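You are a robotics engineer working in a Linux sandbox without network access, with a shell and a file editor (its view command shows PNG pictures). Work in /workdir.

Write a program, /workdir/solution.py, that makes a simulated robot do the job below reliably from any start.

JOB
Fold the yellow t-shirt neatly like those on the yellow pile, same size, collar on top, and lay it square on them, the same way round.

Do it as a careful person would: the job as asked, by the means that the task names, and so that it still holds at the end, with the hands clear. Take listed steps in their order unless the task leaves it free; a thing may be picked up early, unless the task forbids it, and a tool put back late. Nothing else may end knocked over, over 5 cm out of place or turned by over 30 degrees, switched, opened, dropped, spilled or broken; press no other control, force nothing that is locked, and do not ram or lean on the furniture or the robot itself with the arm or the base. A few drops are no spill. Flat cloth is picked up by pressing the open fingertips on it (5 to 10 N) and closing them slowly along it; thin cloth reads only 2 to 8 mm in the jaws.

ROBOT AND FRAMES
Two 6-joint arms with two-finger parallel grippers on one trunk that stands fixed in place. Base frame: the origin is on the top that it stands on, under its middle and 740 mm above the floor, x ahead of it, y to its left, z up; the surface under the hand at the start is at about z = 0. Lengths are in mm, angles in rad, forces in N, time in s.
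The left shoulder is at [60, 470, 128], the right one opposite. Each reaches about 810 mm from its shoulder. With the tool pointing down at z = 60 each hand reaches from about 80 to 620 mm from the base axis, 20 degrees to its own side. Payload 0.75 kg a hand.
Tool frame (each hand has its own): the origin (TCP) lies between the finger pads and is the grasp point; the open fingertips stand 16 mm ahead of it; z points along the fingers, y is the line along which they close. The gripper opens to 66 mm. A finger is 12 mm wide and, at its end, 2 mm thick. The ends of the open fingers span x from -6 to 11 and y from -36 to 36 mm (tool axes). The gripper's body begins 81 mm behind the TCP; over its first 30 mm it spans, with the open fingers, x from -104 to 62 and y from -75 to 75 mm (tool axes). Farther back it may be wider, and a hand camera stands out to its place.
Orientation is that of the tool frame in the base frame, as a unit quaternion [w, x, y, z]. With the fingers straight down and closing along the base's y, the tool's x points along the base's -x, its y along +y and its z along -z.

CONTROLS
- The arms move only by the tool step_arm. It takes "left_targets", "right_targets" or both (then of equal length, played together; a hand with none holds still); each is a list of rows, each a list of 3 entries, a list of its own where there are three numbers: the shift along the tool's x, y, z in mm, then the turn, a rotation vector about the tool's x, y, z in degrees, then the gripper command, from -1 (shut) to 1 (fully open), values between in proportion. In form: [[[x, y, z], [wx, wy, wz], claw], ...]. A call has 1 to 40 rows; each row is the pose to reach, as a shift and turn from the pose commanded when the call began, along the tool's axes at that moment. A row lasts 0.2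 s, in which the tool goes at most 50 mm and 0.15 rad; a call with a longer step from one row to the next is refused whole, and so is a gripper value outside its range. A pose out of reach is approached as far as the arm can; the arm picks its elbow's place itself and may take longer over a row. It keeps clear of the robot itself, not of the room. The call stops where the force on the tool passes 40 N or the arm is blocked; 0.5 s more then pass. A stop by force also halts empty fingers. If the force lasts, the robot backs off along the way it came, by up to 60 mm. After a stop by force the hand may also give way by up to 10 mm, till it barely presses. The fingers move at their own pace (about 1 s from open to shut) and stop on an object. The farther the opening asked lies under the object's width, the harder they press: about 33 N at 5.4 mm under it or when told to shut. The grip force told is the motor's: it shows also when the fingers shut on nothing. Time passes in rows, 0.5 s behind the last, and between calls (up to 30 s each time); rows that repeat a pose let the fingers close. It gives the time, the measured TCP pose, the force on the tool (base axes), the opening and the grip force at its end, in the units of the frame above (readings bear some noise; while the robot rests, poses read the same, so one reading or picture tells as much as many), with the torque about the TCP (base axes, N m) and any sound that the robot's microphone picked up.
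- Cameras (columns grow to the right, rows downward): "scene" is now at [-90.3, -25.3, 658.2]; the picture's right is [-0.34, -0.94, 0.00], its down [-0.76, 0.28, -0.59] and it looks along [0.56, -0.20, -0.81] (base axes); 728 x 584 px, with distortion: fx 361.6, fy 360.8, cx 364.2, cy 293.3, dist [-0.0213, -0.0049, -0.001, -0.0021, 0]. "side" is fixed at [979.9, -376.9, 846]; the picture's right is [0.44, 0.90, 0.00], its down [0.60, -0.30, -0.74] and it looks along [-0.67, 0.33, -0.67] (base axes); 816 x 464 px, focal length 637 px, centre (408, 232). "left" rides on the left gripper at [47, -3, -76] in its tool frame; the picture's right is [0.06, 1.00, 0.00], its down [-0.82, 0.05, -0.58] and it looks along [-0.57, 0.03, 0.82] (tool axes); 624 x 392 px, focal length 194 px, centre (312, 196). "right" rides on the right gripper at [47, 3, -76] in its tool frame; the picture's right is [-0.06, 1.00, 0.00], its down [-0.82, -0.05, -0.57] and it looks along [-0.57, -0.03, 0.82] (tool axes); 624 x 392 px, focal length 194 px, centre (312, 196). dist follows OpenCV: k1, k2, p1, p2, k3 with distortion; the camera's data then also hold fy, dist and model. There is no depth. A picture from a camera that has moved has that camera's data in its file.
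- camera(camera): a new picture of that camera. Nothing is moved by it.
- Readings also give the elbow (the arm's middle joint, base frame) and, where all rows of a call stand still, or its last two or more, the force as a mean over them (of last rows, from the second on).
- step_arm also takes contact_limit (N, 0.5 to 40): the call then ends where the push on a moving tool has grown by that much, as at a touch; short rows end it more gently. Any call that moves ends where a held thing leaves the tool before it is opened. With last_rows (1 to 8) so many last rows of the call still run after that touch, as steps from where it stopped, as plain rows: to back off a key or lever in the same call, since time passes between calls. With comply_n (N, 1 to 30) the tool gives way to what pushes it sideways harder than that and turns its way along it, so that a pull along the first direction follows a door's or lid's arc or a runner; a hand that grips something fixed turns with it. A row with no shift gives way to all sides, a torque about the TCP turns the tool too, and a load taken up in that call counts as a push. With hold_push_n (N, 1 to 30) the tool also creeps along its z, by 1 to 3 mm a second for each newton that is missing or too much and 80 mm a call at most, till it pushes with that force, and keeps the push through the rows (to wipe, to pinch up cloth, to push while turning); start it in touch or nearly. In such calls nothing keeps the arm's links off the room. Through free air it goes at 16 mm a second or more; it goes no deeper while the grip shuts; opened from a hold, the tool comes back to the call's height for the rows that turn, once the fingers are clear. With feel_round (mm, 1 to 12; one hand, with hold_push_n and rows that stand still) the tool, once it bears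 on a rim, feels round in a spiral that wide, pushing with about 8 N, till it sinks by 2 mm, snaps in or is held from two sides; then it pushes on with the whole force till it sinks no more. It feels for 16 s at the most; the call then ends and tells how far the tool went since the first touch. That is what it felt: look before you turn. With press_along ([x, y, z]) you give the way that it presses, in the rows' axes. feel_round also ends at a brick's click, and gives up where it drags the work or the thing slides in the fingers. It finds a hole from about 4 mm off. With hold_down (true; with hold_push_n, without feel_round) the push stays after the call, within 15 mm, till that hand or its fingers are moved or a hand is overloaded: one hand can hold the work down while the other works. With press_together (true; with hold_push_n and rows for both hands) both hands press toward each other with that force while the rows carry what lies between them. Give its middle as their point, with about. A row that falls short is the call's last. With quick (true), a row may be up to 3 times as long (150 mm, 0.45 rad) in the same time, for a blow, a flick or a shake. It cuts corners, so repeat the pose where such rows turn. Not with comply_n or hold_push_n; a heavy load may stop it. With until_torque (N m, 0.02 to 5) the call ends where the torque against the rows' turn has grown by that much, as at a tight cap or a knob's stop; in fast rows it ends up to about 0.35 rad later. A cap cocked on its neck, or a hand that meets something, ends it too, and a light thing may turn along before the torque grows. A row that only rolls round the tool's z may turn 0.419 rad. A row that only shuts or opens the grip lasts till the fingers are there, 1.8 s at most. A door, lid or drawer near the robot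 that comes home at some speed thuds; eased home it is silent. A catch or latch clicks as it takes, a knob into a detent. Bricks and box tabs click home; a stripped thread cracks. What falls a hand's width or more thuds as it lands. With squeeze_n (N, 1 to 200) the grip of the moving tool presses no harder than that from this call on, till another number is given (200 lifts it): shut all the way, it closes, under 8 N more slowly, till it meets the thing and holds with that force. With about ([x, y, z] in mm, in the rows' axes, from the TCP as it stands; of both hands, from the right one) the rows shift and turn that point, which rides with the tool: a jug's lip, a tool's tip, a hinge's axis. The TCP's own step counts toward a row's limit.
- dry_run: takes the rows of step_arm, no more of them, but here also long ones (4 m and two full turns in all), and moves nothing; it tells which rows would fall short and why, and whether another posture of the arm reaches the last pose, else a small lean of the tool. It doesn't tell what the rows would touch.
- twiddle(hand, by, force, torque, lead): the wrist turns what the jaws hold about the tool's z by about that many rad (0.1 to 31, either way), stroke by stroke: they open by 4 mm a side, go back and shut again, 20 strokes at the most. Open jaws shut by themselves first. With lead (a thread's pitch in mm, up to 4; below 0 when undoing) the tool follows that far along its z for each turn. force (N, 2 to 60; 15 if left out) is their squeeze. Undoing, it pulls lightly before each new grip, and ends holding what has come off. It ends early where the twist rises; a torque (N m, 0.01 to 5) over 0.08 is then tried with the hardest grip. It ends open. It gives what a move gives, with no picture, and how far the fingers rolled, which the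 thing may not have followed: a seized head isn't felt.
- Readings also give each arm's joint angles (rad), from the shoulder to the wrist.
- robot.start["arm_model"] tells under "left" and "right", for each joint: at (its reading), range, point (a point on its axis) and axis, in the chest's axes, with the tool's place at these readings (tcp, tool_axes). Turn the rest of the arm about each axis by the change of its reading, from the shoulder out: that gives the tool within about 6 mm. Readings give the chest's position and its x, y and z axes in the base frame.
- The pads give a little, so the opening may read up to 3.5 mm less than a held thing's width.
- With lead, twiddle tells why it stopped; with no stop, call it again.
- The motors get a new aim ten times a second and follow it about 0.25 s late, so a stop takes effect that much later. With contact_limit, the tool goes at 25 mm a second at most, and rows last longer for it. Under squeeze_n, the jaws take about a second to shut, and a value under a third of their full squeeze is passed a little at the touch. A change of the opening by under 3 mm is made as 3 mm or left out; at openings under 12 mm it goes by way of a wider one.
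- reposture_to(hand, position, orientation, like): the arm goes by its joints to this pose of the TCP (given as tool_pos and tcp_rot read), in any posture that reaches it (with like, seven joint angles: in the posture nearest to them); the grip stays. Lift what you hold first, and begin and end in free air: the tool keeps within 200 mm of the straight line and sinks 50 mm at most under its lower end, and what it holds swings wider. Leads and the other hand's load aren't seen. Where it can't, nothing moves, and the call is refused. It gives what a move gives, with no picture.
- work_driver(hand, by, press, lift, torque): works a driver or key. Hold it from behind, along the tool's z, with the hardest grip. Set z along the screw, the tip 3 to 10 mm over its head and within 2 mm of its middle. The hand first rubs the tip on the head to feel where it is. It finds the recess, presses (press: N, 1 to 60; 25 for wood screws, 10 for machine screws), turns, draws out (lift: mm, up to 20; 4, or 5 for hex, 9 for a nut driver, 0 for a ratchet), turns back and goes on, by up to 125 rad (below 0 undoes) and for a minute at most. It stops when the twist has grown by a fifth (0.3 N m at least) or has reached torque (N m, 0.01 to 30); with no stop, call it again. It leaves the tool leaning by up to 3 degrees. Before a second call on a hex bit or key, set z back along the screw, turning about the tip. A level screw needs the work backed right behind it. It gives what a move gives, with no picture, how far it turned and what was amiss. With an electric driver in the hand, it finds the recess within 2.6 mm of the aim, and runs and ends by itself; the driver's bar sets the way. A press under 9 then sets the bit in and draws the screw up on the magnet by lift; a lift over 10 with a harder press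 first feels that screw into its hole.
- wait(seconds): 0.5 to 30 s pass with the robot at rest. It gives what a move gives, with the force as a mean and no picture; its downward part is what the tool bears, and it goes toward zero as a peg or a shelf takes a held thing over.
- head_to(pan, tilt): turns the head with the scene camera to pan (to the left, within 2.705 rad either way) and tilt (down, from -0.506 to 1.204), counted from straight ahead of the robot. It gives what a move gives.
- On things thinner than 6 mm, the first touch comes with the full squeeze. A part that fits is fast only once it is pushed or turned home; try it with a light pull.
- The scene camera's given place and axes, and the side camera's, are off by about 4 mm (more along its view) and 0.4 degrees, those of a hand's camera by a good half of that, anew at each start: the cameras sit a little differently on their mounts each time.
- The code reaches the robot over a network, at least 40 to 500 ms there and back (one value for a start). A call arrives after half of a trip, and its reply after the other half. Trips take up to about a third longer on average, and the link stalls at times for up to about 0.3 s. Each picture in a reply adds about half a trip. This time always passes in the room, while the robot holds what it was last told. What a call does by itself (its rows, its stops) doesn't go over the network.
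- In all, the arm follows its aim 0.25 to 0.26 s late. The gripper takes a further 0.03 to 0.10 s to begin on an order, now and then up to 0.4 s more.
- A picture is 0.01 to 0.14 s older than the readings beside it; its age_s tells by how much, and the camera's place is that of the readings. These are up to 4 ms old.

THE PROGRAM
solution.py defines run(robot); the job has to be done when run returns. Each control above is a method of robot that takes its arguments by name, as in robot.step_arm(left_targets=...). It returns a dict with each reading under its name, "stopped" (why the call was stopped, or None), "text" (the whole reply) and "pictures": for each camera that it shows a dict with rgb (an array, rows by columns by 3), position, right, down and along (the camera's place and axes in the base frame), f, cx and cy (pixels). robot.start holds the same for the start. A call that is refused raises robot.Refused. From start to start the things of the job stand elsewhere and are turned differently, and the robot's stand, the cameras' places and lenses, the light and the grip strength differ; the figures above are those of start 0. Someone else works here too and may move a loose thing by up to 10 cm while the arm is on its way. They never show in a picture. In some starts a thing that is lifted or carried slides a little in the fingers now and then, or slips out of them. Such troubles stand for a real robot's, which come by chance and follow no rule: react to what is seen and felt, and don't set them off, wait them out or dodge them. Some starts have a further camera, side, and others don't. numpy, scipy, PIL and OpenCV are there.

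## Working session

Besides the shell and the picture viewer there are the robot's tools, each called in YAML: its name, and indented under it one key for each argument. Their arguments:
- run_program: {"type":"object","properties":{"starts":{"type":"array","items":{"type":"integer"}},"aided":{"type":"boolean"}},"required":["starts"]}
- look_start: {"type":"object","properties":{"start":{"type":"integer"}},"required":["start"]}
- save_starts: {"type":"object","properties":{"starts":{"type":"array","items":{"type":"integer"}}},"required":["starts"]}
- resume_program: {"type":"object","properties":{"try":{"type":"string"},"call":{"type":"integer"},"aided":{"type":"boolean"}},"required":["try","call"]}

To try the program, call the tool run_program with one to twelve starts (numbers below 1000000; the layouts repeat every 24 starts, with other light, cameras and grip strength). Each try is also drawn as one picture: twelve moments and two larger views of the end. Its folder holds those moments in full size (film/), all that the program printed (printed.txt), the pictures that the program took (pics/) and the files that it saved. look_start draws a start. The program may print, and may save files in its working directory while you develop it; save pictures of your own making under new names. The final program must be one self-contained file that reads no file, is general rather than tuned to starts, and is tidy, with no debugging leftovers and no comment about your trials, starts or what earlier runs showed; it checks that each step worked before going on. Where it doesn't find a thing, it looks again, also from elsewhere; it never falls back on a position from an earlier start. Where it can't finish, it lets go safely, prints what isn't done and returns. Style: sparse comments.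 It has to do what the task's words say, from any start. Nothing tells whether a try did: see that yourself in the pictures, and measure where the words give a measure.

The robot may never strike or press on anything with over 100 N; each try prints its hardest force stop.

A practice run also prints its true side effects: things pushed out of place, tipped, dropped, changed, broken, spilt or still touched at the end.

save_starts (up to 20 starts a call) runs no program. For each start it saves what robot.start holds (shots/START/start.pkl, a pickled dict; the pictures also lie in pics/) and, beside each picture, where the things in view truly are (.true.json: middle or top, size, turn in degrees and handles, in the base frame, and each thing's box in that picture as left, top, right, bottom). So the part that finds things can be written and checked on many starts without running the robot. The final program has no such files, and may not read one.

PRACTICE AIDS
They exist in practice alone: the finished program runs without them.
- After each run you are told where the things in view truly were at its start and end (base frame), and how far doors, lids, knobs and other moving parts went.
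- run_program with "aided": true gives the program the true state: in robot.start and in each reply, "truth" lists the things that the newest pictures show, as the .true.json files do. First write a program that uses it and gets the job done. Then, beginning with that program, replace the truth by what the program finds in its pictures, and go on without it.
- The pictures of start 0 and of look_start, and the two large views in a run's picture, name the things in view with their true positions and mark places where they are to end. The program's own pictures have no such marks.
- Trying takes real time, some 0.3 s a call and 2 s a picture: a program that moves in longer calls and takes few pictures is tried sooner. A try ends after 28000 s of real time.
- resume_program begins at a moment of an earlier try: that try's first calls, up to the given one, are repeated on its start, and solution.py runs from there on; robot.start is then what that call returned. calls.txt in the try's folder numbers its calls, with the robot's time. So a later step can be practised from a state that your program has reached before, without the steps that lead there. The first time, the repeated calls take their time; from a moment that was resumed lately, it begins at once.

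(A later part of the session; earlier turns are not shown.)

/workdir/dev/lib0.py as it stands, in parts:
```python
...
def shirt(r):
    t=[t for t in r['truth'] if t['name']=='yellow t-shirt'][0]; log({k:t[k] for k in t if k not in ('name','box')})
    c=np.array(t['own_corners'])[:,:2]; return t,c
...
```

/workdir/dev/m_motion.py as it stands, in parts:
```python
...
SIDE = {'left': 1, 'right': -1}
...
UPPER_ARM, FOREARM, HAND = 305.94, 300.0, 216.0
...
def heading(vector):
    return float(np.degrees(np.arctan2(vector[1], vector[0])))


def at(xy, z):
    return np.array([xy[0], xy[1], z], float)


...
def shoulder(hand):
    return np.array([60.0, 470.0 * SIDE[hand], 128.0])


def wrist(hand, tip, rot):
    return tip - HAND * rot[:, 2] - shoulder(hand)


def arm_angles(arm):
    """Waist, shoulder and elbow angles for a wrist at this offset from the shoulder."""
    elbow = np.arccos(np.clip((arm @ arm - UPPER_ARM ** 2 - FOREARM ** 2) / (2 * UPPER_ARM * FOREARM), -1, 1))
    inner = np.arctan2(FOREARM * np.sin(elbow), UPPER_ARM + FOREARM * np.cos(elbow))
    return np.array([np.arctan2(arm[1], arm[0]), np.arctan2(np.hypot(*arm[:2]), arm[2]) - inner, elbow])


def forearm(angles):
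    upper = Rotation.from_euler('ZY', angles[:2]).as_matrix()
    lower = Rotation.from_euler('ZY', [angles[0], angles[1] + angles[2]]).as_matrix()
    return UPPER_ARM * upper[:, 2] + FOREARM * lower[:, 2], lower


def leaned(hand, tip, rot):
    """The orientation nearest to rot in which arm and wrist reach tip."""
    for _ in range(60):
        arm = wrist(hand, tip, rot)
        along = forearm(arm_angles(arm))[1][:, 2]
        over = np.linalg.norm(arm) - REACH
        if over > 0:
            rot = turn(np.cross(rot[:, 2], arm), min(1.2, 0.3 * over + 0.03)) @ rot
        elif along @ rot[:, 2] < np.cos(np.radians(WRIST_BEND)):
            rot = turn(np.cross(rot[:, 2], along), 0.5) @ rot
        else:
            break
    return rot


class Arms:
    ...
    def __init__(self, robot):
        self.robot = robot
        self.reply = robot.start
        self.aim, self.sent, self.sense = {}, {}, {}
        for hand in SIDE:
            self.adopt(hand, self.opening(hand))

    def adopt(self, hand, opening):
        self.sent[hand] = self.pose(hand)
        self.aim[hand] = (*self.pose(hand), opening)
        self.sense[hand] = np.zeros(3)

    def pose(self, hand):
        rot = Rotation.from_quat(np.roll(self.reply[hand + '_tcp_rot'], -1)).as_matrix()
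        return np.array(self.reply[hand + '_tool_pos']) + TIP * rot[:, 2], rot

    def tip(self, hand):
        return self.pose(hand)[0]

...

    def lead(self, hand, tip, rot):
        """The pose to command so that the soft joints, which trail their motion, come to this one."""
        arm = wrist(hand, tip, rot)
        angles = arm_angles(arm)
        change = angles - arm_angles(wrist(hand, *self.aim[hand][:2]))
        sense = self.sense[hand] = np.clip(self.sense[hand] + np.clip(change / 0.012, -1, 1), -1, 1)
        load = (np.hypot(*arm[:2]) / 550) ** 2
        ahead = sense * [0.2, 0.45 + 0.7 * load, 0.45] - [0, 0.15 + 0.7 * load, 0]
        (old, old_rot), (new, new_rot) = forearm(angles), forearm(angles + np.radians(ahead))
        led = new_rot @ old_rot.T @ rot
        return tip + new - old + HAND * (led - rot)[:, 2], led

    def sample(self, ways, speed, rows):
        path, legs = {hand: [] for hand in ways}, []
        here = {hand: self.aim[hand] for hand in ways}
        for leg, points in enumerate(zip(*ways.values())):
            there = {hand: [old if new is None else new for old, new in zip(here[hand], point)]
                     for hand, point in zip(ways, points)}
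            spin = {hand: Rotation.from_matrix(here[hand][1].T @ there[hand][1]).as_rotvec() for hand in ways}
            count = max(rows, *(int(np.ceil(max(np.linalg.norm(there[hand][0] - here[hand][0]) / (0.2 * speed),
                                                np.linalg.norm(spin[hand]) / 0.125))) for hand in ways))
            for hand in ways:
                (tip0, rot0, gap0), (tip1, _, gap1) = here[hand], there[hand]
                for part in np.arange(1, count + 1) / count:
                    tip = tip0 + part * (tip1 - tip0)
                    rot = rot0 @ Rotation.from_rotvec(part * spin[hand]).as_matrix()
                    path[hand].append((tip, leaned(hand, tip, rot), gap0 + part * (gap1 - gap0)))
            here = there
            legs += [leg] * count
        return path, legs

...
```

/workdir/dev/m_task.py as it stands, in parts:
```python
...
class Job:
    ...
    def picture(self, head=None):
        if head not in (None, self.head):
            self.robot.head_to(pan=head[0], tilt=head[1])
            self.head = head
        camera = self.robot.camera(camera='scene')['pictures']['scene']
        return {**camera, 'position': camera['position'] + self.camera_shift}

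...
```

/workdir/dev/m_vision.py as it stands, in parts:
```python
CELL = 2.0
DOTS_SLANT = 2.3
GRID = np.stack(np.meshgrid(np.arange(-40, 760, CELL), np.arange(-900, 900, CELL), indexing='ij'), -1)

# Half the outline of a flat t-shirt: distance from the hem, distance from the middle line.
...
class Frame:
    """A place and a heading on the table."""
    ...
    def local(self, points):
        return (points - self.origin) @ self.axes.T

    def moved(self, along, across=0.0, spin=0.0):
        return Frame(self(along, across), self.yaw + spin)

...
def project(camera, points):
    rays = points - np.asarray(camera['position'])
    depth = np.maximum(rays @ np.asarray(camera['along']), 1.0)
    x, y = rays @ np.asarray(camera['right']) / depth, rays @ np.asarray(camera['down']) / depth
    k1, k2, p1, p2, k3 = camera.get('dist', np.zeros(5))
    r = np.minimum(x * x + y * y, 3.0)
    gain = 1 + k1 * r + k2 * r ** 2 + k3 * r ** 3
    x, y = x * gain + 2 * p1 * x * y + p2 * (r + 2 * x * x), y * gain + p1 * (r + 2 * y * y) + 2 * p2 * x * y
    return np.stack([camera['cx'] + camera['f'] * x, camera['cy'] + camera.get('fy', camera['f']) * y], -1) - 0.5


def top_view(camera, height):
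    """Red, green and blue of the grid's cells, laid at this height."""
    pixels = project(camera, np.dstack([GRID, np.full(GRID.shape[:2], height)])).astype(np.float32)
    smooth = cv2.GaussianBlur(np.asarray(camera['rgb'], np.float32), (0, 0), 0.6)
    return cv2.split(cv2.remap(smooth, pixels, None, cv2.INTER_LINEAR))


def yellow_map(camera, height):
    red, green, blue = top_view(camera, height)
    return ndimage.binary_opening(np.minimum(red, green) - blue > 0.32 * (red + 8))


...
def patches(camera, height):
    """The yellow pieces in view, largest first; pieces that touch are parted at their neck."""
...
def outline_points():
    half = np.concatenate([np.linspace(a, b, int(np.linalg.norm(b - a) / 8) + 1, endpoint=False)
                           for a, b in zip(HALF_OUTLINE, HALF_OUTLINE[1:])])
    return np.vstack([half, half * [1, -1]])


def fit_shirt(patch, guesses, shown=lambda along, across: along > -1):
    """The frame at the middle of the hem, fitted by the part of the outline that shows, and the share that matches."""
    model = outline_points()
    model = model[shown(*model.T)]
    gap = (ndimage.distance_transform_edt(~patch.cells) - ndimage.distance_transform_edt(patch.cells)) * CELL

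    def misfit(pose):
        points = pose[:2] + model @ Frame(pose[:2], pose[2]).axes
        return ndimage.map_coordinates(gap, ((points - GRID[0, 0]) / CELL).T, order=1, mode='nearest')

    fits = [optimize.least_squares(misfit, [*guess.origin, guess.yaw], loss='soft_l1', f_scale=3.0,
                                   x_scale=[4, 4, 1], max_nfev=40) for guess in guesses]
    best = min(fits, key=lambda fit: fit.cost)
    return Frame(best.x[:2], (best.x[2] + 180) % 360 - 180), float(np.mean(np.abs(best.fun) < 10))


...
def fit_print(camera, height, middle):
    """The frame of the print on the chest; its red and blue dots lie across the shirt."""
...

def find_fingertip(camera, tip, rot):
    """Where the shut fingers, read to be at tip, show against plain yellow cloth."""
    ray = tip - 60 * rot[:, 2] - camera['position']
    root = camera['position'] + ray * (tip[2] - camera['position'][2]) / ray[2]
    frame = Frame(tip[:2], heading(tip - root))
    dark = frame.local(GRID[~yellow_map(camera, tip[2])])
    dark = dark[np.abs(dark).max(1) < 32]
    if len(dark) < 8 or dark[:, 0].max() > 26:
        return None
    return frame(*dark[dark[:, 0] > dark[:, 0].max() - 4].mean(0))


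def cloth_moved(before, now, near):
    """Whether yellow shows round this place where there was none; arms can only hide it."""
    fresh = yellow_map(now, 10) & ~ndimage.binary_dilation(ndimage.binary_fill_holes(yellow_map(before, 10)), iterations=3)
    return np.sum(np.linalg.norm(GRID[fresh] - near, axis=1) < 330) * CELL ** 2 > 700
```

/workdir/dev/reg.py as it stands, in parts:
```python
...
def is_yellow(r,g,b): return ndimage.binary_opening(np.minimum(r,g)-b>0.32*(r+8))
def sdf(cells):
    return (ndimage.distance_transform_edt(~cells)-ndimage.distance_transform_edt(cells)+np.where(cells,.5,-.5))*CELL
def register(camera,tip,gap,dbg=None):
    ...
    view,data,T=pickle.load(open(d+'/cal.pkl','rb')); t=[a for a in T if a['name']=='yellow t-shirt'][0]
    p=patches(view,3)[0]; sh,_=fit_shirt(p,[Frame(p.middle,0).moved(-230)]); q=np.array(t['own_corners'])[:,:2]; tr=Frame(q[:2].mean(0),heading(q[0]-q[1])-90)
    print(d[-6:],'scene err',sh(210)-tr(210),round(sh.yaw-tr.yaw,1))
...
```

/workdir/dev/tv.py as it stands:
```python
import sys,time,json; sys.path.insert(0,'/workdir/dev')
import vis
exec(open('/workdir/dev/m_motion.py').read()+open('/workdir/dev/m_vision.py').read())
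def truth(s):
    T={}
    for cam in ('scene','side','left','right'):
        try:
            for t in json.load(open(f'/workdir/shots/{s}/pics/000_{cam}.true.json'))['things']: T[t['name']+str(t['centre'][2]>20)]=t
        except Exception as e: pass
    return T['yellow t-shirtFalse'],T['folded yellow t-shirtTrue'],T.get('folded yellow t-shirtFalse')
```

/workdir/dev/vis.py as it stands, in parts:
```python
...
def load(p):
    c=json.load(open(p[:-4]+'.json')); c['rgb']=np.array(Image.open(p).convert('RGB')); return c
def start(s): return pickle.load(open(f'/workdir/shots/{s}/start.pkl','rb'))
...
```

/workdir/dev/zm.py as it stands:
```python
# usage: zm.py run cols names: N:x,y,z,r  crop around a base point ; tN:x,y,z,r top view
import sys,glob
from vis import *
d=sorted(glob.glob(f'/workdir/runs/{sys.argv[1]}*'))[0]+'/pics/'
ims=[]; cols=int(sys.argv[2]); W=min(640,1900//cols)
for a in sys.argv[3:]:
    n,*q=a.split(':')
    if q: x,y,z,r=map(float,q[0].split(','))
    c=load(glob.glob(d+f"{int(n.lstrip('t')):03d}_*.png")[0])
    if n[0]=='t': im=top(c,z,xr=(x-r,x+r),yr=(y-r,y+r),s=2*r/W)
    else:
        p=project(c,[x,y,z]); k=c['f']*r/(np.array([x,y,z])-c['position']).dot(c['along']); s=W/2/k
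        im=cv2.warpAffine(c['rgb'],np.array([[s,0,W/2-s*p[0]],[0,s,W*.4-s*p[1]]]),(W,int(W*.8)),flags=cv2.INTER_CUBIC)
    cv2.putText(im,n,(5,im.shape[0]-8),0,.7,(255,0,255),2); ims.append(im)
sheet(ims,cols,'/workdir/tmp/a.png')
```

run_program:
  starts: [9,2,6,5]
  aided: true

```text
start 9: the program ran to its end; ended at 34 s after 21 calls; force stops 0; side effects: none; picture: runs/033_start9/film.png
truly, at the start (base frame, mm): yellow t-shirt middle [371.0, 128.0, 2.0], its own corners (two of the hem, then the upper outer ends) [[178.0, 337.0, 2.0], [111.0, 11.0, 2.0], [433.0, -142.0, 3.0], [534.0, 352.0, 3.0]], the middle of its top edge [570.0, 87.0, 2.0], 100% lying open; folded yellow t-shirt middle [344.0, 579.0, 31.0], turned -88.0 degrees; wooden chest middle [274.0, -255.0, 39.0], turned -90.0 degrees; folded yellow t-shirt middle [355.0, 572.0, 10.0], turned -91.0 degrees; wooden foot middle [189.0, -310.0, 17.0], turned -90.0 degrees; wooden pelvis middle [275.0, -360.0, 27.0], turned -90.0 degrees; wooden foot middle [189.0, -370.0, 17.0], turned -90.0 degrees
truly, at the end (base frame, mm): yellow t-shirt middle [371.0, 128.0, 2.0], its own corners (two of the hem, then the upper outer ends) [[178.0, 337.0, 2.0], [111.0, 11.0, 2.0], [433.0, -142.0, 3.0], [534.0, 352.0, 3.0]], the middle of its top edge [570.0, 87.0, 2.0], 100% lying open; folded yellow t-shirt middle [344.0, 579.0, 31.0], turned -88.0 degrees; folded yellow t-shirt middle [355.0, 572.0, 10.0], turned -91.0 degrees; wooden chest middle [274.0, -255.0, 39.0], turned -90.0 degrees; wooden pelvis middle [275.0, -360.0, 27.0], turned -90.0 degrees; wooden foot middle [189.0, -310.0, 17.0], turned -90.0 degrees; wooden foot middle [189.0, -370.0, 17.0], turned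 -90.0 degrees; figure plinth middle [245.0, -490.0, 15.0], turned -90.0 degrees; leaflet middle [538.0, -530.0, 133.0], turned -90.0 degrees; wooden thigh middle [304.0, -615.0, 51.0], turned -90.0 degrees; wooden head middle [244.0, -615.0, 32.0], turned -90.0 degrees; wooden upper arm middle [177.0, -620.0, 13.0], turned -90.0 degrees

start 2: the program ran to its end; ended at 34 s after 21 calls; force stops 0; side effects: none; picture: runs/033_start2/film.png
truly, at the start (base frame, mm): yellow t-shirt middle [458.0, -56.0, 2.0], its own corners (two of the hem, then the upper outer ends) [[250.0, 139.0, 2.0], [207.0, -191.0, 2.0], [540.0, -321.0, 3.0], [605.0, 178.0, 3.0]], the middle of its top edge [657.0, -81.0, 4.0], 100% lying open; folded yellow t-shirt middle [215.0, 247.0, 31.0], turned -67.0 degrees; folded yellow t-shirt middle [228.0, 243.0, 10.0], turned -69.0 degrees; wooden chest middle [324.0, -455.0, 39.0], turned -90.0 degrees; wooden foot middle [239.0, -510.0, 17.0], turned -90.0 degrees; wooden pelvis middle [325.0, -560.0, 27.0], turned -90.0 degrees; wooden foot middle [239.0, -570.0, 17.0], turned -90.0 degrees
truly, at the end (base frame, mm): yellow t-shirt middle [458.0, -56.0, 2.0], its own corners (two of the hem, then the upper outer ends) [[250.0, 139.0, 2.0], [207.0, -191.0, 2.0], [540.0, -321.0, 3.0], [605.0, 178.0, 3.0]], the middle of its top edge [657.0, -81.0, 4.0], 100% lying open; folded yellow t-shirt middle [215.0, 247.0, 31.0], turned -67.0 degrees; folded yellow t-shirt middle [228.0, 243.0, 10.0], turned -69.0 degrees; wooden chest middle [324.0, -455.0, 39.0], turned -90.0 degrees; wooden foot middle [239.0, -510.0, 17.0], turned -90.0 degrees; wooden pelvis middle [325.0, -560.0, 27.0], turned -90.0 degrees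; wooden foot middle [239.0, -570.0, 17.0], turned -90.0 degrees

start 6: the program ran to its end; ended at 32 s after 21 calls; force stops 0; side effects: none; picture: runs/033_start6/film.png
truly, at the start (base frame, mm): yellow t-shirt middle [464.0, -102.0, 2.0], its own corners (two of the hem, then the upper outer ends) [[243.0, 77.0, 2.0], [224.0, -255.0, 2.0], [566.0, -359.0, 3.0], [595.0, 140.0, 4.0]], the middle of its top edge [666.0, -111.0, 2.0], 100% lying open; folded yellow t-shirt middle [248.0, 255.0, 31.0], turned -109.0 degrees; folded yellow t-shirt middle [254.0, 246.0, 10.0], turned -112.0 degrees; wooden chest middle [324.0, -455.0, 39.0], turned -90.0 degrees; wooden foot middle [239.0, -510.0, 17.0], turned -90.0 degrees; wooden pelvis middle [325.0, -560.0, 27.0], turned -90.0 degrees; wooden foot middle [239.0, -570.0, 17.0], turned -90.0 degrees
truly, at the end (base frame, mm): yellow t-shirt middle [464.0, -102.0, 2.0], its own corners (two of the hem, then the upper outer ends) [[243.0, 77.0, 2.0], [224.0, -255.0, 2.0], [566.0, -359.0, 3.0], [595.0, 140.0, 4.0]], the middle of its top edge [666.0, -111.0, 2.0], 100% lying open; folded yellow t-shirt middle [248.0, 255.0, 31.0], turned -109.0 degrees; folded yellow t-shirt middle [254.0, 246.0, 10.0], turned -112.0 degrees; wooden chest middle [324.0, -455.0, 39.0], turned -90.0 degrees; wooden foot middle [239.0, -510.0, 17.0], turned -90.0 degrees; wooden pelvis middle [325.0, -560.0, 27.0], turned -90.0 degrees; wooden foot middle [239.0, -570.0, 17.0], turned -90.0 degrees

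start 5: the program ran to its end; ended at 34 s after 21 calls; force stops 0; side effects: none; picture: runs/033_start5/film.png
truly, at the start (base frame, mm): yellow t-shirt middle [394.0, -66.0, 2.0], its own corners (two of the hem, then the upper outer ends) [[133.0, 50.0, 2.0], [202.0, -276.0, 2.0], [558.0, -289.0, 3.0], [453.0, 203.0, 3.0]], the middle of its top edge [593.0, -24.0, 2.0], 100% lying open; folded yellow t-shirt middle [222.0, 267.0, 31.0], turned -64.0 degrees; folded yellow t-shirt middle [235.0, 262.0, 10.0], turned -67.0 degrees; wooden chest middle [324.0, -455.0, 39.0], turned -90.0 degrees; wooden foot middle [239.0, -510.0, 17.0], turned -90.0 degrees
truly, at the end (base frame, mm): yellow t-shirt middle [394.0, -66.0, 2.0], its own corners (two of the hem, then the upper outer ends) [[133.0, 50.0, 2.0], [202.0, -276.0, 2.0], [558.0, -289.0, 3.0], [453.0, 203.0, 3.0]], the middle of its top edge [593.0, -24.0, 2.0], 100% lying open; folded yellow t-shirt middle [222.0, 267.0, 31.0], turned -64.0 degrees; folded yellow t-shirt middle [235.0, 262.0, 10.0], turned -67.0 degrees; wooden chest middle [324.0, -455.0, 39.0], turned -90.0 degrees; wooden foot middle [239.0, -510.0, 17.0], turned -90.0 degrees; wooden pelvis middle [325.0, -560.0, 27.0], turned -90.0 degrees; wooden foot middle [239.0, -570.0, 17.0], turned -90.0 degrees
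```

```bash
cd /workdir/dev; cat > reg2.py <<'E'
from reg import *
def twists(hand,tip,rot):
    arm=wrist(hand,tip,rot); a=arm_angles(arm); low=forearm(a)[1]; o=shoulder(hand); w=o+arm
    hinge=np.cross(low[:,2],rot[:,2]); hinge/=np.linalg.norm(hinge)
    ax=np.array([[0,0,1],low[:,1],low[:,1],low[:,2],hinge,rot[:,2]]); pt=np.array([o,o,w-FOREARM*low[:,2],w,w,w])
    return np.hstack([np.radians(np.cross(ax,tip-pt)),ax]).T
ALL={}
for s in (2,5,6,9):
    obs=[]
    for r in ('032','033'):
        view,data,T=pickle.load(open(f'/workdir/runs/{r}_start{s}/cal.pkl','rb')); t=[a for a in T if a['name']=='yellow t-shirt'][0]
        p=patches(view,3)[0]; sh,_=fit_shirt(p,[Frame(p.middle,0).moved(-230)]); q=np.array(t['own_corners'])[:,:2]; tr=Frame(q[:2].mean(0),heading(q[0]-q[1])-90)
        gap=sdf(p.cells&yellow_map(view,3)); se=sh(210)-tr(210)
        for name,k,c,(tip,rot),q in data:
            if name.startswith('pile') or (tip[2]<110 and name!='scoop'): continue
            x,n,f=register(c,tip,gap)
            if abs(x[6])<2.2 and f>.85: x[:2]-=se; obs.append((name,k,tip,rot,x[:6],n))
            else: print('bad',s,name,k,x,n,f)
    ALL[s]=obs
pickle.dump(ALL,open('/tmp/obs.pkl','wb'))
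for s,obs in ALL.items():
  for h in SIDE:
    O=[o for o in obs if o[1]==h]
    M=lambda o:np.hstack([twists(h,o[2],o[3]),np.vstack([o[3],np.zeros((3,3))]),np.vstack([np.zeros((3,3)),o[3]])])
    W=np.array([.5,.5,.5,2.5,2.5,2.5])
    for nm,pr in (('joint',[3]*6+[2.5]*3+[.25]*3),('+tool',[3]*6+[4]*3+[3]*3)):
        A=np.vstack([M(o)*W[:,None] for o in O]+[np.diag(1/np.array(pr))]); b=np.concatenate([o[4]*W for o in O]+[np.zeros(12)])
        x=np.linalg.lstsq(A,b,rcond=None)[0]; res=np.array([o[4]-M(o)@x for o in O])
        print(s,h,nm,x[:6],x[6:9],x[9:],'rms',np.sqrt((res**2).mean(0)))
    if h=='left':
        for o,r in zip(O,res): print('      ',o[0],o[4],'tool',o[3].T@o[4][:3],o[3].T@o[4][3:])
E
python3 reg2.py
```

```text
bad 2 mid left [-11.5  -9.7  -0.8  -1.6  -2.    3.9   0.1] 522 0.8118195956454122
bad 2 out right [-0.7 -7.6  3.1  2.1  3.8  1.   1.1] 790 0.7783251231527094
bad 2 scoop left [120.9  -6.8 -60.6 -16.3  14.9 -25.1  18.2] 373 0.8614318706697459
bad 5 mid right [33.3 15.3 -8.9  0.3  2.9 -0.3 -6.8] 511 0.8996478873239436
bad 9 lay left [-23.6   5.7  -0.5   2.5   0.1  -1.7   2.8] 390 0.8315565031982942
2 left joint [-0.4 -0.9  1.3 -0.2 -2.8 -4. ] [3.  0.8 3.2] [ 0.1 -0.6 -0. ] rms [2.1 1.5 2.8 0.7 0.3 0.5]
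2 left +tool [-0.4 -0.9  1.2 -0.2 -2.7 -2. ] [3.  1.1 3.9] [ 0.1 -0.8 -2. ] rms [2.3 1.5 2.9 0.7 0.3 0.5]
       hem [-1.4 -4.7 -2.2 -2.6 -1.   4.8] tool [-4.3 -1.   3. ] [-2.3 -2.3 -4.5]
       s1 [-2.9 -9.9  3.7 -1.4  0.3  4.3] tool [10.9 -0.3 -0.4] [ 1.5  1.4 -4. ]
       s2 [-1.9 -9.1  1.2 -1.  -0.1  4.2] tool [ 9.  -1.   2.2] [ 1.9  0.6 -3.8]
       hem [-1.9 -4.9 -2.  -2.6 -0.9  4.7] tool [-4.5 -1.4  3. ] [-2.2 -2.2 -4.5]
       tilt [-2.9 -2.  -6.2 -0.1  0.4  5. ] tool [0.2 2.8 6.5] [ 1.2 -3.5 -3.3]
       out [ -1.2 -10.6   2.1  -0.2  -0.4   4.1] tool [10.7 -0.7  1.8] [ 1.8  0.1 -3.7]
       lay [-1.8 -4.  -9.7  1.4  1.5  3.9] tool [-1.7  6.6  8.1] [ 0.1 -2.8 -3.4]
2 right joint [-2.4  1.3 -1.4  4.8  2.8 -3.5] [ 1.5 -2.7 -4.2] [-0.2 -0.4 -0. ] rms [2.  2.2 2.4 0.5 0.7 0.5]
2 right +tool [-2.3  1.7 -1.7  4.5  3.1 -1.7] [ 1.8 -2.7 -5.8] [-0.4 -0.8 -1.7] rms [1.9 2.2 2.3 0.4 0.7 0.4]
5 left joint [-0.3 -1.7  1.4 -0.5 -2.   1.3] [ 4.4 -2.1  4.4] [ 0.1 -0.3  0. ] rms [1.6 2.4 2.1 0.3 0.4 0.3]
5 left +tool [-0.2 -1.7  1.4 -0.6 -2.   0.6] [ 4.6 -2.1  4.9] [ 0.1 -0.4  0.6] rms [1.5 2.3 2.2 0.3 0.3 0.2]
       hem [-6.5  0.5  3.2 -2.4 -1.2 -1. ] tool [ 1.3 -6.2 -3.5] [-0.5 -2.6  1.1]
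       s1 [-3.4 -7.9  8.  -2.1 -1.3 -0.8] tool [10.6  0.6 -5. ] [1.5 1.6 1.4]
       s2 [ 0.5 -6.1  6.5 -2.1 -1.3 -0.9] tool [ 7.3 -2.5 -4.4] [1.5 1.6 1.4]
       mid [-7.2 -9.7  2.4 -2.  -1.  -1.2] tool [ 9.  -8.  -2.4] [ 2.2 -0.5  1.2]
       hem [-6.5  0.8  3.2 -2.4 -1.1 -1. ] tool [ 1.6 -6.1 -3.6] [-0.4 -2.6  1.1]
       tilt [-6.1 -3.4  6.  -1.7 -2.6  1.2] tool [ 5.9 -7.   0.5] [ 1.1 -2.7  1.6]
       out [-0.6 -6.6  8.6 -2.1 -1.3 -0.7] tool [ 9.1 -0.6 -5.7] [1.3 1.8 1.2]
       scoop [-6.2 -5.6  3.1 -0.7 -3.   1.8] tool [ 5.  -6.3  3.8] [ 0.1 -3.2  1.6]
       lay [-6.4 -1.6  2.5 -1.4 -2.4  1.5] tool [ 5.7 -3.   2.9] [ 0.7 -2.4  1.9]
5 right joint [-0.5  0.6 -0.8  1.   1.  -0.9] [ 3.2  0.5 -3. ] [ 0.1 -0.2 -0. ] rms [3.2 1.7 1.4 0.2 0.5 0.3]
5 right +tool [-0.5  0.8 -0.9  1.   1.  -0.4] [ 3.5  0.6 -4.2] [ 0.2 -0.3 -0.4] rms [3.  1.7 1.3 0.3 0.4 0.3]
6 left joint [-0.2  2.3 -2.4  2.5  2.9  0.5] [-0.1  0.1 -3. ] [-0.1 -0.3  0. ] rms [1.7 2.1 1.2 0.4 0.3 0.2]
6 left +tool [-0.2  2.4 -2.5  2.5  2.9  0.2] [-0.1  0.1 -3.6] [-0.1 -0.4  0.2] rms [1.8 2.1 1.2 0.3 0.3 0.2]
       hem [  3.9   5.  -11.4   3.5  -0.3  -0.7] tool [8.6 2.1 9.5] [0.2 3.4 1.2]
       s1 [ 7.1  7.6 -6.9  4.  -0.5 -1.9] tool [-11.1  -4.3   3.7] [-1.4 -4.   1.6]
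       s2 [  5.3   5.6 -10.6   4.3  -0.4  -1.5] tool [-10.4  -2.6   7.5] [-1.5 -4.1  1.5]
       mid [ 1.1  7.7 -5.4  3.9 -1.2 -0.9] tool [-0.2  8.2  4.8] [-3.9 -0.9  1.2]
       hem [  3.6   4.3 -11.    3.7  -0.4  -0.7] tool [7.9 1.9 9.3] [0.1 3.5 1.3]
       tilt [ -1.9   6.5 -15.6   2.1  -1.   -2.5] tool [ 2.4 15.4  6.6] [-2.7  1.8  1.2]
       out [  5.3   3.3 -11.1   4.7  -0.3  -1.6] tool [-8.5 -3.8  8.6] [-1.2 -4.6  1.6]
       scoop [ -5.1   2.9 -14.4   1.   -0.8  -3.8] tool [ 5.6 13.1  6.2] [-1.1  2.9  2.6]
       lay [ -4.4   1.3 -11.4   1.1   0.1  -3.9] tool [ 2.3 10.6  5.7] [-1.8  3.5  1.2]
6 right joint [-0.4  0.3  0.1  1.8 -1.4  5.3] [ 1.5 -3.1 -0.2] [-0.2 -0.4  0. ] rms [2.1 1.7 3.1 0.5 0.3 0.3]
6 right +tool [-0.3  0.4 -0.1  1.7 -1.2  2.7] [ 1.7 -3.3 -0.4] [-0.2 -0.7  2.7] rms [2.  1.8 3.1 0.5 0.3 0.3]
9 left joint [-1.5  0.4 -0.4  3.9 -0.7 -4.8] [ 3.7 -1.9  2.3] [ 0.1 -0.4 -0. ] rms [2.3 1.3 1.1 0.3 0.5 0.3]
9 left +tool [-1.5  0.4 -0.4  3.9 -0.6 -2.4] [ 3.9 -2.   2.6] [ 0.1 -0.5 -2.4] rms [2.2 1.3 1.1 0.3 0.5 0.3]
       hem [ 3.5  4.8 -5.7  2.8 -1.7  2.7] tool [6.2 2.6 4.7] [-1.5  3.1 -2.5]
       s1 [ 4.6 -4.7 -4.2  2.5 -2.2  2.2] tool [ 1.6 -5.9  4.9] [ 1.8 -3.1 -1.7]
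       s2 [ 3.7 -5.1 -6.6  3.3 -1.9  3. ] tool [ 1.5 -5.1  7.4] [ 1.6 -3.8 -2.7]
       mid [ 1.5 -2.1 -3.2  2.7 -3.7  2.2] tool [-1.9 -1.8  3.2] [-3.3 -3.1 -2.3]
       hem [ 4.1  5.  -5.8  2.9 -1.6  2.9] tool [6.6 3.1 4.8] [-1.5  3.1 -2.7]
       tilt [ -6.9   5.3 -10.7   5.1   1.2  -0. ] tool [6.7 9.2 7.8] [-3.2  2.2 -3.5]
       out [ 4.5 -1.4 -5.3  3.5 -0.9  2.4] tool [-1.3 -4.6  5.2] [ 1.1 -3.7 -2.2]
       scoop [-20.3  -4.  -12.    2.7   1.   -0.1] tool [19.3  5.9 12.9] [-2.5  0.9 -1.2]
9 right joint [ 0.6  0.9 -1.1 -2.5  0.6  0.9] [ 3.  -0.  -2.2] [ 0.2 -0.5  0. ] rms [0.7 1.1 1.3 0.3 0.2 0.1]
9 right +tool [ 0.6  1.2 -1.4 -2.4  0.8  0.4] [ 3.4 -0.  -3.3] [ 0.3 -0.8  0.4] rms [0.7 1.  1.3 0.2 0.1 0.1]
```

```bash
cd /workdir/dev
python3 zm.py 031_start2 4 t26:320,-50,10,250 t47:300,-40,10,220 t68:275,-35,15,160 65:275,-35,15,180 t92:316,-145,15,160 91:316,-145,15,180 t116:240,330,70,170 120:240,330,60,180; cp ../tmp/a.png ../tmp/b.png;  python3 zm.py 031_start9 4 t26:350,40,10,250 t47:330,40,10,220 t67:318,42,15,160 65:318,42,15,180; python3 -c "
import cv2,numpy as np,vis
a,b=[cv2.imread(f'../tmp/{n}.png') for n in 'ba']; cv2.imwrite('../tmp/a.png',np.vstack([a,b]))
print([np.degrees(j['range']).round() for j in vis.start(0)['arm_model']['left']['joints']])"
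```

```text
Traceback (most recent call last):
  File "<string>", line 4, in <module>
    print([np.degrees(j['range']).round() for j in vis.start(0)['arm_model']['left']['joints']])
                                                   ~~~~~~~~~~~~~~~~~~~~~~~~~~~~~~~~~^^^^^^^^^^
KeyError: 'joints'
```

View /workdir/tmp/a.png

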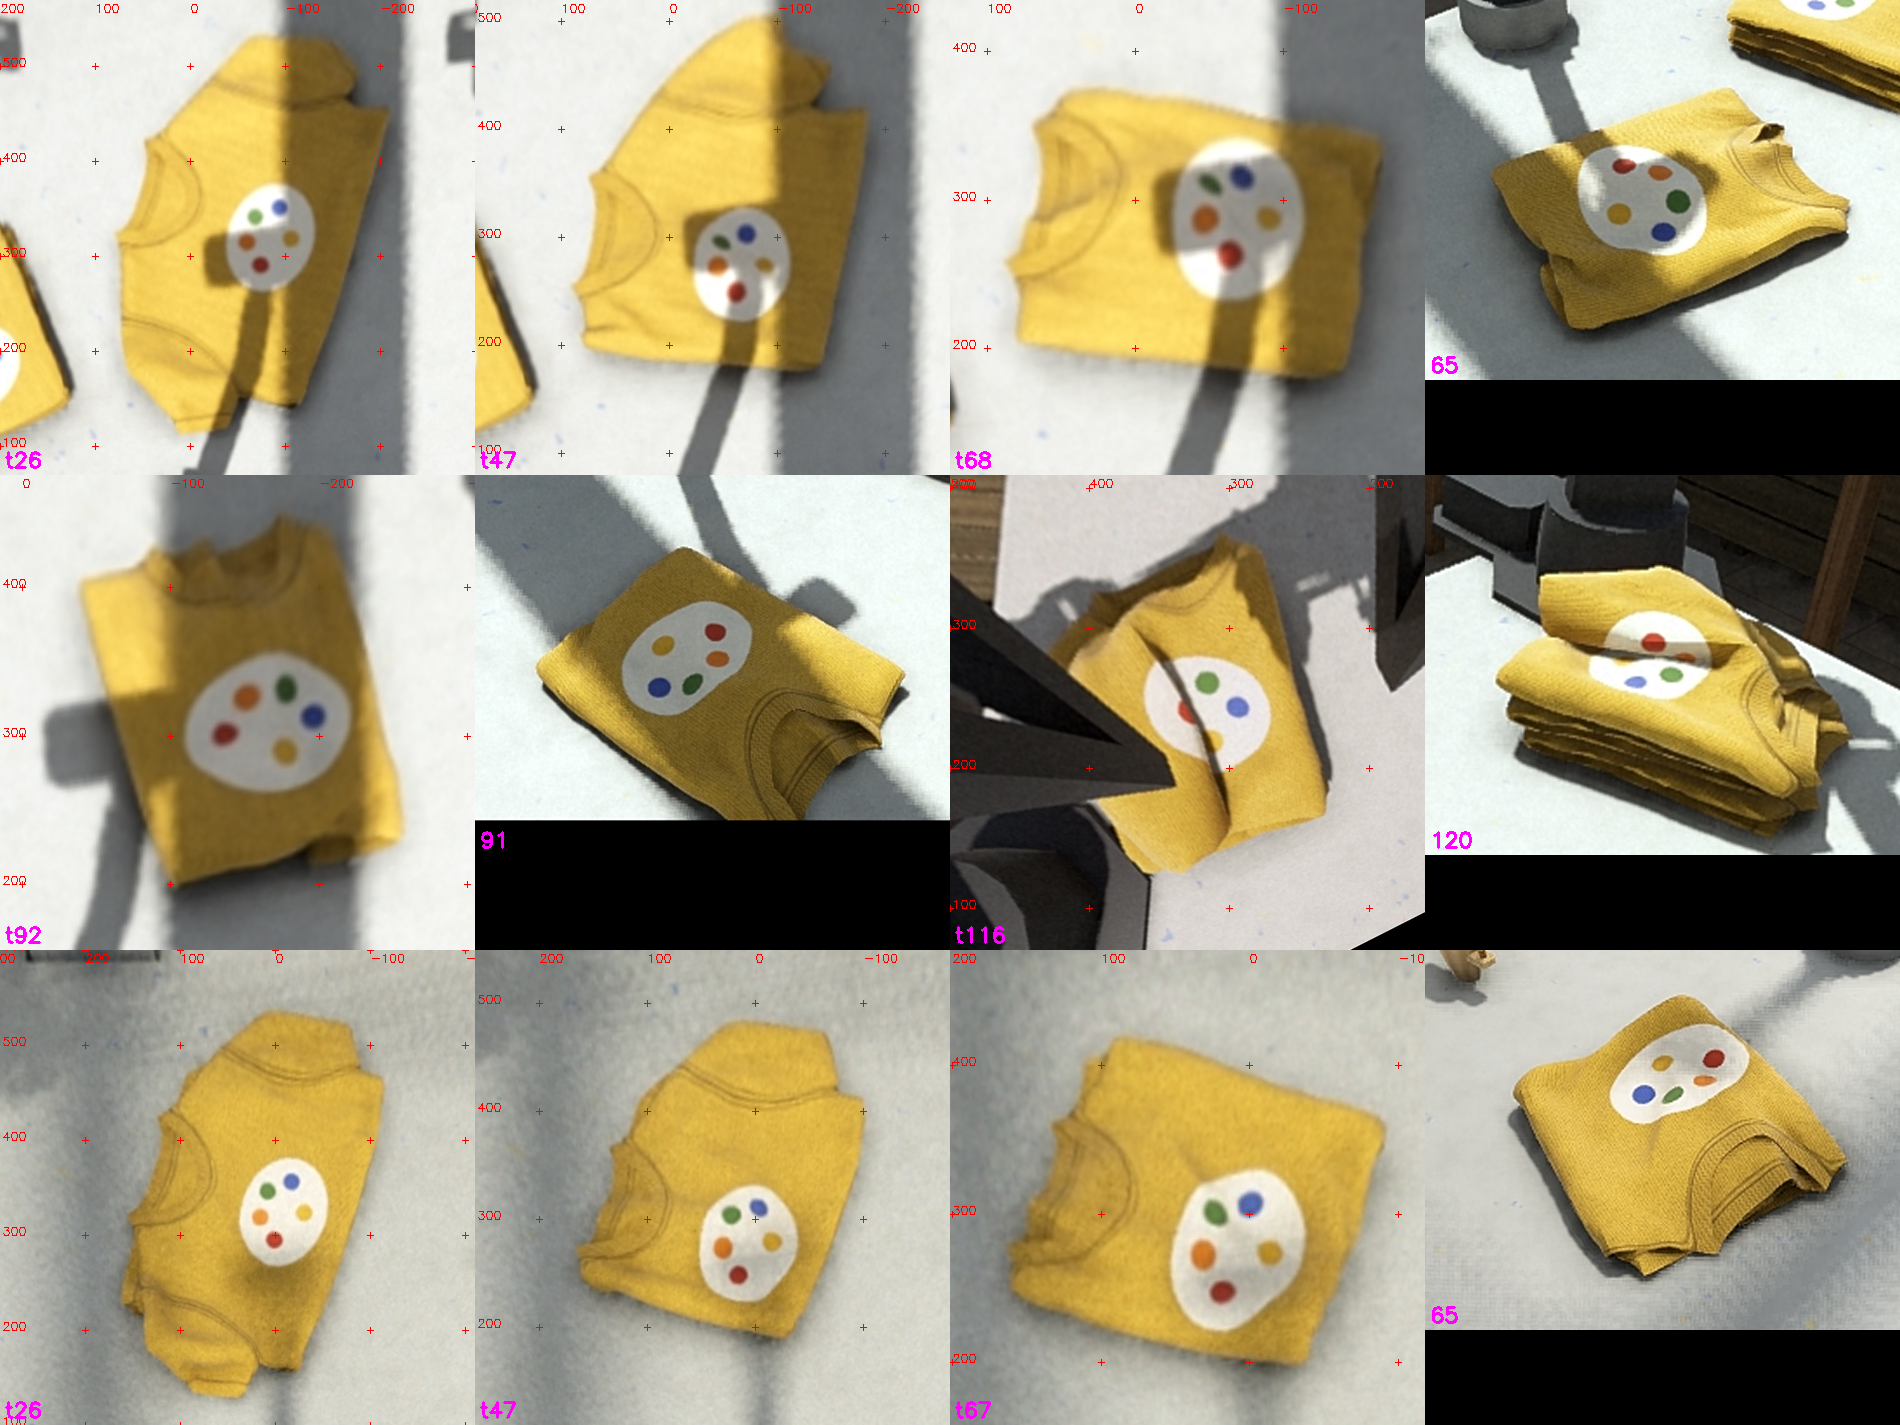

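```bash
cd /workdir/dev; python3 -c "
import vis,numpy as np
m=vis.start(0)['arm_model']['left']; print({k:(np.degrees(v['range']).round() if isinstance(v,dict) else np.degrees(v).round() if k=='range' else '') for k,v in m.items()})"
python3 - <<'E'
s=open('m_motion.py').read()
s=s.replace('''def leaned(''','''def bent(hand, tip, rot, degrees):
    """The pose after the six joints have turned further by so much."""
    angles = arm_angles(wrist(hand, tip, rot))
    angles = np.r_[angles, Rotation.from_matrix(forearm(angles)[1].T @ rot).as_euler('ZYZ')] + np.radians(degrees)
    arm, lower = forearm(angles[:3])
    rot = lower @ Rotation.from_euler('ZYZ', angles[3:]).as_matrix()
    return shoulder(hand) + arm + HAND * rot[:, 2], rot


def leaned(''')
s=s.replace('''        self.aim, self.sent, self.sense = {}, {}, {}
''','''        self.aim, self.sent, self.sense = {}, {}, {}
        self.offsets = {hand: np.zeros(6) for hand in SIDE}
''')
s=s.replace('''        self.sent[hand] = self.pose(hand)
''','''        self.sent[hand] = self.reading(hand)
''')
s=s.replace('''    def pose(self, hand):
''','''    def reading(self, hand):
''')
s=s.replace('''    def tip(self, hand):''','''    def pose(self, hand):
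        return bent(hand, *self.reading(hand), self.offsets[hand])

    def tip(self, hand):''')
a=s.index("        (old, old_rot), (new"); b=s.index("    def sample(")
s=s[:a]+"        return bent(hand, tip, rot, np.r_[ahead, 0, 0, 0] - self.offsets[hand])\n\n"+s[b:]
s=s.replace('''            for hand in ways:
                self.adopt(hand, self.aim[hand][2])''','''            for hand in SIDE if self.reply['stopped'] else ways:
                self.adopt(hand, self.aim[hand][2])''')
s=s.replace('''    def reading(self''','''    def correct(self, hand, offsets):
        self.aim[hand] = (*bent(hand, *self.aim[hand][:2], offsets - self.offsets[hand]), self.aim[hand][2])
        self.offsets[hand] = offsets

    def reading(self''')
s=s.replace('''    def lead(self''','''    def picture(self, hand):
        camera = self.robot.camera(camera=hand)['pictures'][hand]
        (read_tip, read_rot), (tip, rot) = self.reading(hand), self.pose(hand)
        change = rot @ read_rot.T
        return {**camera, 'position': tip + change @ (camera['position'] - read_tip),
                **{axis: change @ camera[axis] for axis in ('right', 'down', 'along')}}

    def lead(self''')
open('m_motion.py','w').write(s)

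s=open('m_vision.py').read()
s=s.replace('''def yellow_map(camera, height):
    red, green, blue = top_view(camera, height)
    return ndimage.binary_opening(np.minimum(red, green) - blue > 0.32 * (red + 8))
''','''def is_yellow(red, green, blue):
    return ndimage.binary_opening(np.minimum(red, green) - blue > 0.32 * (red + 8))


def yellow_map(camera, height):
    return is_yellow(*top_view(camera, height))


def edge_distance(cells):
    """A function that tells how far points lie outside these cells."""
    outside = ndimage.distance_transform_edt(~cells) - ndimage.distance_transform_edt(cells) + cells - 0.5
    return lambda points: CELL * ndimage.map_coordinates(outside, ((points - GRID[0, 0]) / CELL).T, order=1,
                                                         mode='nearest')
''')
a=s.index('def fit_shirt('); b=s.index('    fits = [optimize')
s=s[:a]+'''def fit_shirt(patch):
    """The frame at the middle of the hem, and the share of the outline that matches a flat shirt."""
    def misfit(pose):
        return distance(pose[:2] + model @ Frame(pose[:2], pose[2]).axes)

    model, distance = outline_points(), edge_distance(patch.cells)
    guesses = [Frame(patch.middle, yaw).moved(-230) for yaw in (-30, 0, 30)]
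'''+s[b:]
a=s.index('def find_fingertip('); b=s.index('def cloth_moved(')
s=s[:a]+'''def edge_rays(camera):
    """Lines of sight from a hand camera to the cloth's edges, but for those against fingers and arms."""
    red, green, blue = cv2.split(cv2.GaussianBlur(np.asarray(camera['rgb'], np.float32), (0, 0), 0.8))
    cloth = is_yellow(red, green, blue)
    bright = ndimage.minimum_filter(red, 7) > 0.55 * ndimage.maximum_filter(red, 7)
    rows, columns = np.nonzero(cloth & ~ndimage.binary_erosion(cloth, border_value=1) & bright)
    x, y = (columns + 0.5 - camera['cx']) / camera['f'], (rows + 0.5 - camera['cy']) / camera['f']
    rays = np.outer(x, camera['right']) + np.outer(y, camera['down']) + camera['along']
    rays /= np.linalg.norm(rays, axis=1, keepdims=True)
    return rays[((np.abs(x) < 0.24 + 0.3 * y) | (y < 0.15 * np.abs(x) - 0.3)) & (rays[:, 2] < -0.4)]


def locate_hand(camera, tip, rot, distance):
    """The pose in which the hand's camera sees the flat shirt's edges where the scene camera does."""
    def misfit(error):
        change = Rotation.from_rotvec(error[3:], degrees=True)
        eye, lines = tip + error[:3] + change.apply(camera['position'] - tip), change.apply(rays)
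        spots = eye[:2] + lines[:, :2] * (3 - eye[2]) / np.minimum(lines[:, 2:], -0.05)
        return (distance(spots) - 0.5) * -rays[:, 2]

    rays, error = edge_rays(camera), np.zeros(6)
    if len(rays) < 250:
        return None
    rays = rays[np.abs(misfit(error)) < 45]
    for scale in (12, 4, 1.5):
        error = optimize.least_squares(lambda guess: np.r_[misfit(guess), 0.3 * guess], error, loss='cauchy',
                                       f_scale=scale, bounds=(-LOOSEST, LOOSEST), max_nfev=30).x
    if np.sum(np.abs(misfit(error)) < 2.5) < max(250, 0.7 * len(rays)):
        return None
    return tip + error[:3], Rotation.from_rotvec(error[3:], degrees=True).as_matrix() @ rot


def fit_offsets(sightings):
    """Joint offsets and the scene camera's error that turn each (hand, read pose) into its seen pose."""
    def split(values):
        return dict(zip(SIDE, values[2:].reshape(2, 9) * ([1.5] * 3 + [3.0] * 6))), at(6 * values[:2], 0)

    def misfit(values):
        arms, scene = split(values)
        errors = [values]
        for hand, read, (seen_tip, seen_rot) in sightings:
            tip, rot = bent(hand, *read, arms[hand][:6])
            errors += [(tip + rot @ arms[hand][6:] + scene - seen_tip) / 2, (tip - read[0]) / 12,
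                       Rotation.from_matrix(rot.T @ seen_rot).as_rotvec(degrees=True) / 0.5]
        return np.concatenate(errors)

    arms, scene = split(optimize.least_squares(misfit, np.zeros(20), loss='soft_l1', f_scale=1.5).x)
    return {hand: values[:6] for hand, values in arms.items()}, scene


'''+s[b:]
s=s.replace("DOTS_SLANT = 2.3\n","DOTS_SLANT = 2.3\nLOOSEST = np.array([30.0, 30.0, 25.0, 12.0, 12.0, 12.0])\n")
open('m_vision.py','w').write(s)
E
cat > reg3.py <<'E'
from tv import *
import pickle
np.set_printoptions(precision=1,suppress=True)
for s in (2,5,6,9):
    S={}
    for r in ('032','033'):
        view,data,T=pickle.load(open(f'/workdir/runs/{r}_start{s}/cal.pkl','rb'))
        p=patches(view,3)[0]; dist=edge_distance(p.cells&yellow_map(view,3))
        for name,k,c,P,q in data:
            if name.startswith('pile') or P[0][2]<60: continue
            t0=time.time(); x=locate_hand(c,*P,dist); dt=time.time()-t0
            if x is None: print('none',s,name,k,P[0][2])
            else: S[r,name,k,int(P[0][2])]=(k,P,x)
    t0=time.time(); off,sc=fit_offsets([v for k,v in S.items() if k[0]=='033' and k[1] in('hem','tilt','out')]); print(s,off,sc,round(dt,2),round(time.time()-t0,2))
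    for h in SIDE: print('  ',*[f"{key[1]}{key[3]}{(x[0]-sc-bent(k,*P,off[k])[0]).round().astype(int)}" for key,(k,P,x) in S.items() if k==h])
    tp=[a for a in T if a['name'].startswith('folded') and a['centre'][2]>20][0]; tp=Frame(tp['centre'][:2],tp['yaw']+90)
    a=[a for a in patches(view,42) if np.linalg.norm(a.middle-tp.origin)<90][0]; f=fit_print(view,42,a.motif); print('   scene',tp.local(f.origin-sc[:2]),round(f.yaw-tp.yaw,1))
    for name,k,c,P,q in data:
        if name.startswith('pile'):
            tip,rot=bent(k,*P,off[k]); ch=rot@P[1].T; c={**c,'position':tip+ch@(c['position']-P[0]),**{a:ch@c[a] for a in ('right','down','along')}}
            for a in patches(c,42):
                if a.motif is not None and np.linalg.norm(a.motif-tp.origin)<90: f=fit_print(c,42,a.motif); print('  ',name,tp.local(f.origin),round(f.yaw-tp.yaw,1))
E
python3 reg3.py | sed 's/  */ /g; s/\[ /[/g'
```

```text
{'at': '', 'range': array([[-175.,  175.],
       [-104.,   70.],
       [   0.,    0.],
       [   2.,  178.],
       [-175.,  175.],
       [-105.,  126.],
       [-175.,  175.]]), 'point': '', 'axis': '', 'slides': '', 'tcp': '', 'tool_axes': ''}
none 2 s1 right 73.86463019101392
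none 2 tilt right 118.60814875175939
2 {'left': array([-0.5, -0.7, 1.7, -0.3, -3.8, -3.8]), 'right': array([-3.3, 1.7, -1.6, 4.9, 2.9, -4.2])} [-7.4 0.7 0. ] 0.04 0.21
 hem143[-2 3 -2] hem83[-1 1 -2] s1142[-1 -5 3] s173[-1 -6 1] s2144[-1 -3 0] s270[-2 -1 -1] mid124[-6 -3 5] hem154[-2 3 -2] tilt118[-3 3 -2] out162[-1 -4 1] scoop93[3 8 4] lay140[1 -5 7]
 hem142[2 1 2] hem84[2 2 3] s1142[-2 -10 2] s2142[-4 -2 1] s274[-30 2 0] mid123[3 -1 4] hem151[2 1 1] out163[0 -2 2]
 scene [-45.3 -4.3] 0.7
 pile [-39.2 -2.3] 0.7
none 5 s1 right 71.84526315789473
5 {'left': array([0.1, -1.4, 1.3, -0.5, -2.1, 1.5]), 'right': array([-0.9, 1.1, -1.5, 1.1, 1.4, -1.2])} [4.9 5.3 0. ] 0.05 0.16
 hem143[-3 4 -4] hem85[-4 3 -5] s1143[0 -5 1] s174[-4 -6 -2] s2143[1 -2 -3] s274[0 -3 -4] mid123[-7 -6 -1] hem154[-3 4 -4] tilt119[-7 -3 0] out163[2 -4 0] scoop93[-12 -5 -3] lay139[-9 -2 0]
 hem142[3 0 1] hem83[2 1 1] s1140[-7 -2 2] s2139[-4 -3 3] s272[-5 -2 2] mid121[-3 1 4] hem152[4 0 1] tilt120[-3 -5 0] out162[1 1 3]
 scene [-45.9 3.7] 0.7
 pile [-37.5 5. ] 0.9
none 6 s1 right 140.45090203945438
none 6 s1 left 74.6616431719517
none 6 s1 right 71.54948627910002
none 6 s2 right 73.52732389066682
6 {'left': array([-0.5, 1.4, -1. , 2.5, 1.9, 0.4]), 'right': array([-0.8, -0.4, 1.2, 2.1, -1.6, 4.7])} [-3.2 -10.1 0. ] 0.05 0.21
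 hem146[-1 0 -1] hem87[2 -3 0] s1144[1 2 0] s2143[2 0 0] s276[0 1 1] mid124[-1 -1 4] hem156[-2 0 0] tilt124[-1 1 -1] out160[2 -2 0] scoop95[2 3 -1] lay140[2 -1 4]
 hem142[5 2 -3] hem82[5 3 -3] s2141[0 3 1] mid123[-4 2 4] hem152[6 1 -3] tilt117[-4 0 -6] out160[-4 -1 -3]
 scene [-44.2 -2.2] -0.5
 pile [-42.9 -2.6] -0.2
9 {'left': array([-1.4, 0.7, -0.6, 3.6, -0.4, -4.7]), 'right': array([0.6, -0. , 0.1, -2.6, 0.1, 0.8])} [-0.9 -5.6 0. ] 0.07 0.22
 hem139[-1 2 -3] hem82[-2 0 -2] s1139[1 -5 2] s169[0 -2 -1] s2142[2 -5 0] s269[1 -5 0] mid120[-8 -1 -1] hem149[0 3 -3] tilt116[-4 1 -1] out161[1 -4 -1] scoop87[-5 -2 -2] lay139[-16 -11 24]
 hem144[0 -2 1] hem85[-1 -2 1] s1143[-2 -4 1] s175[-3 -1 -1] s2144[-2 -2 0] s275[-2 -1 0] mid122[-8 4 4] hem154[-1 -2 1] tilt117[-4 -3 0] out166[1 3 3]
 scene [-47.6 -4.8] 0.2
 pile [-35.9 0.8] 0.5
```

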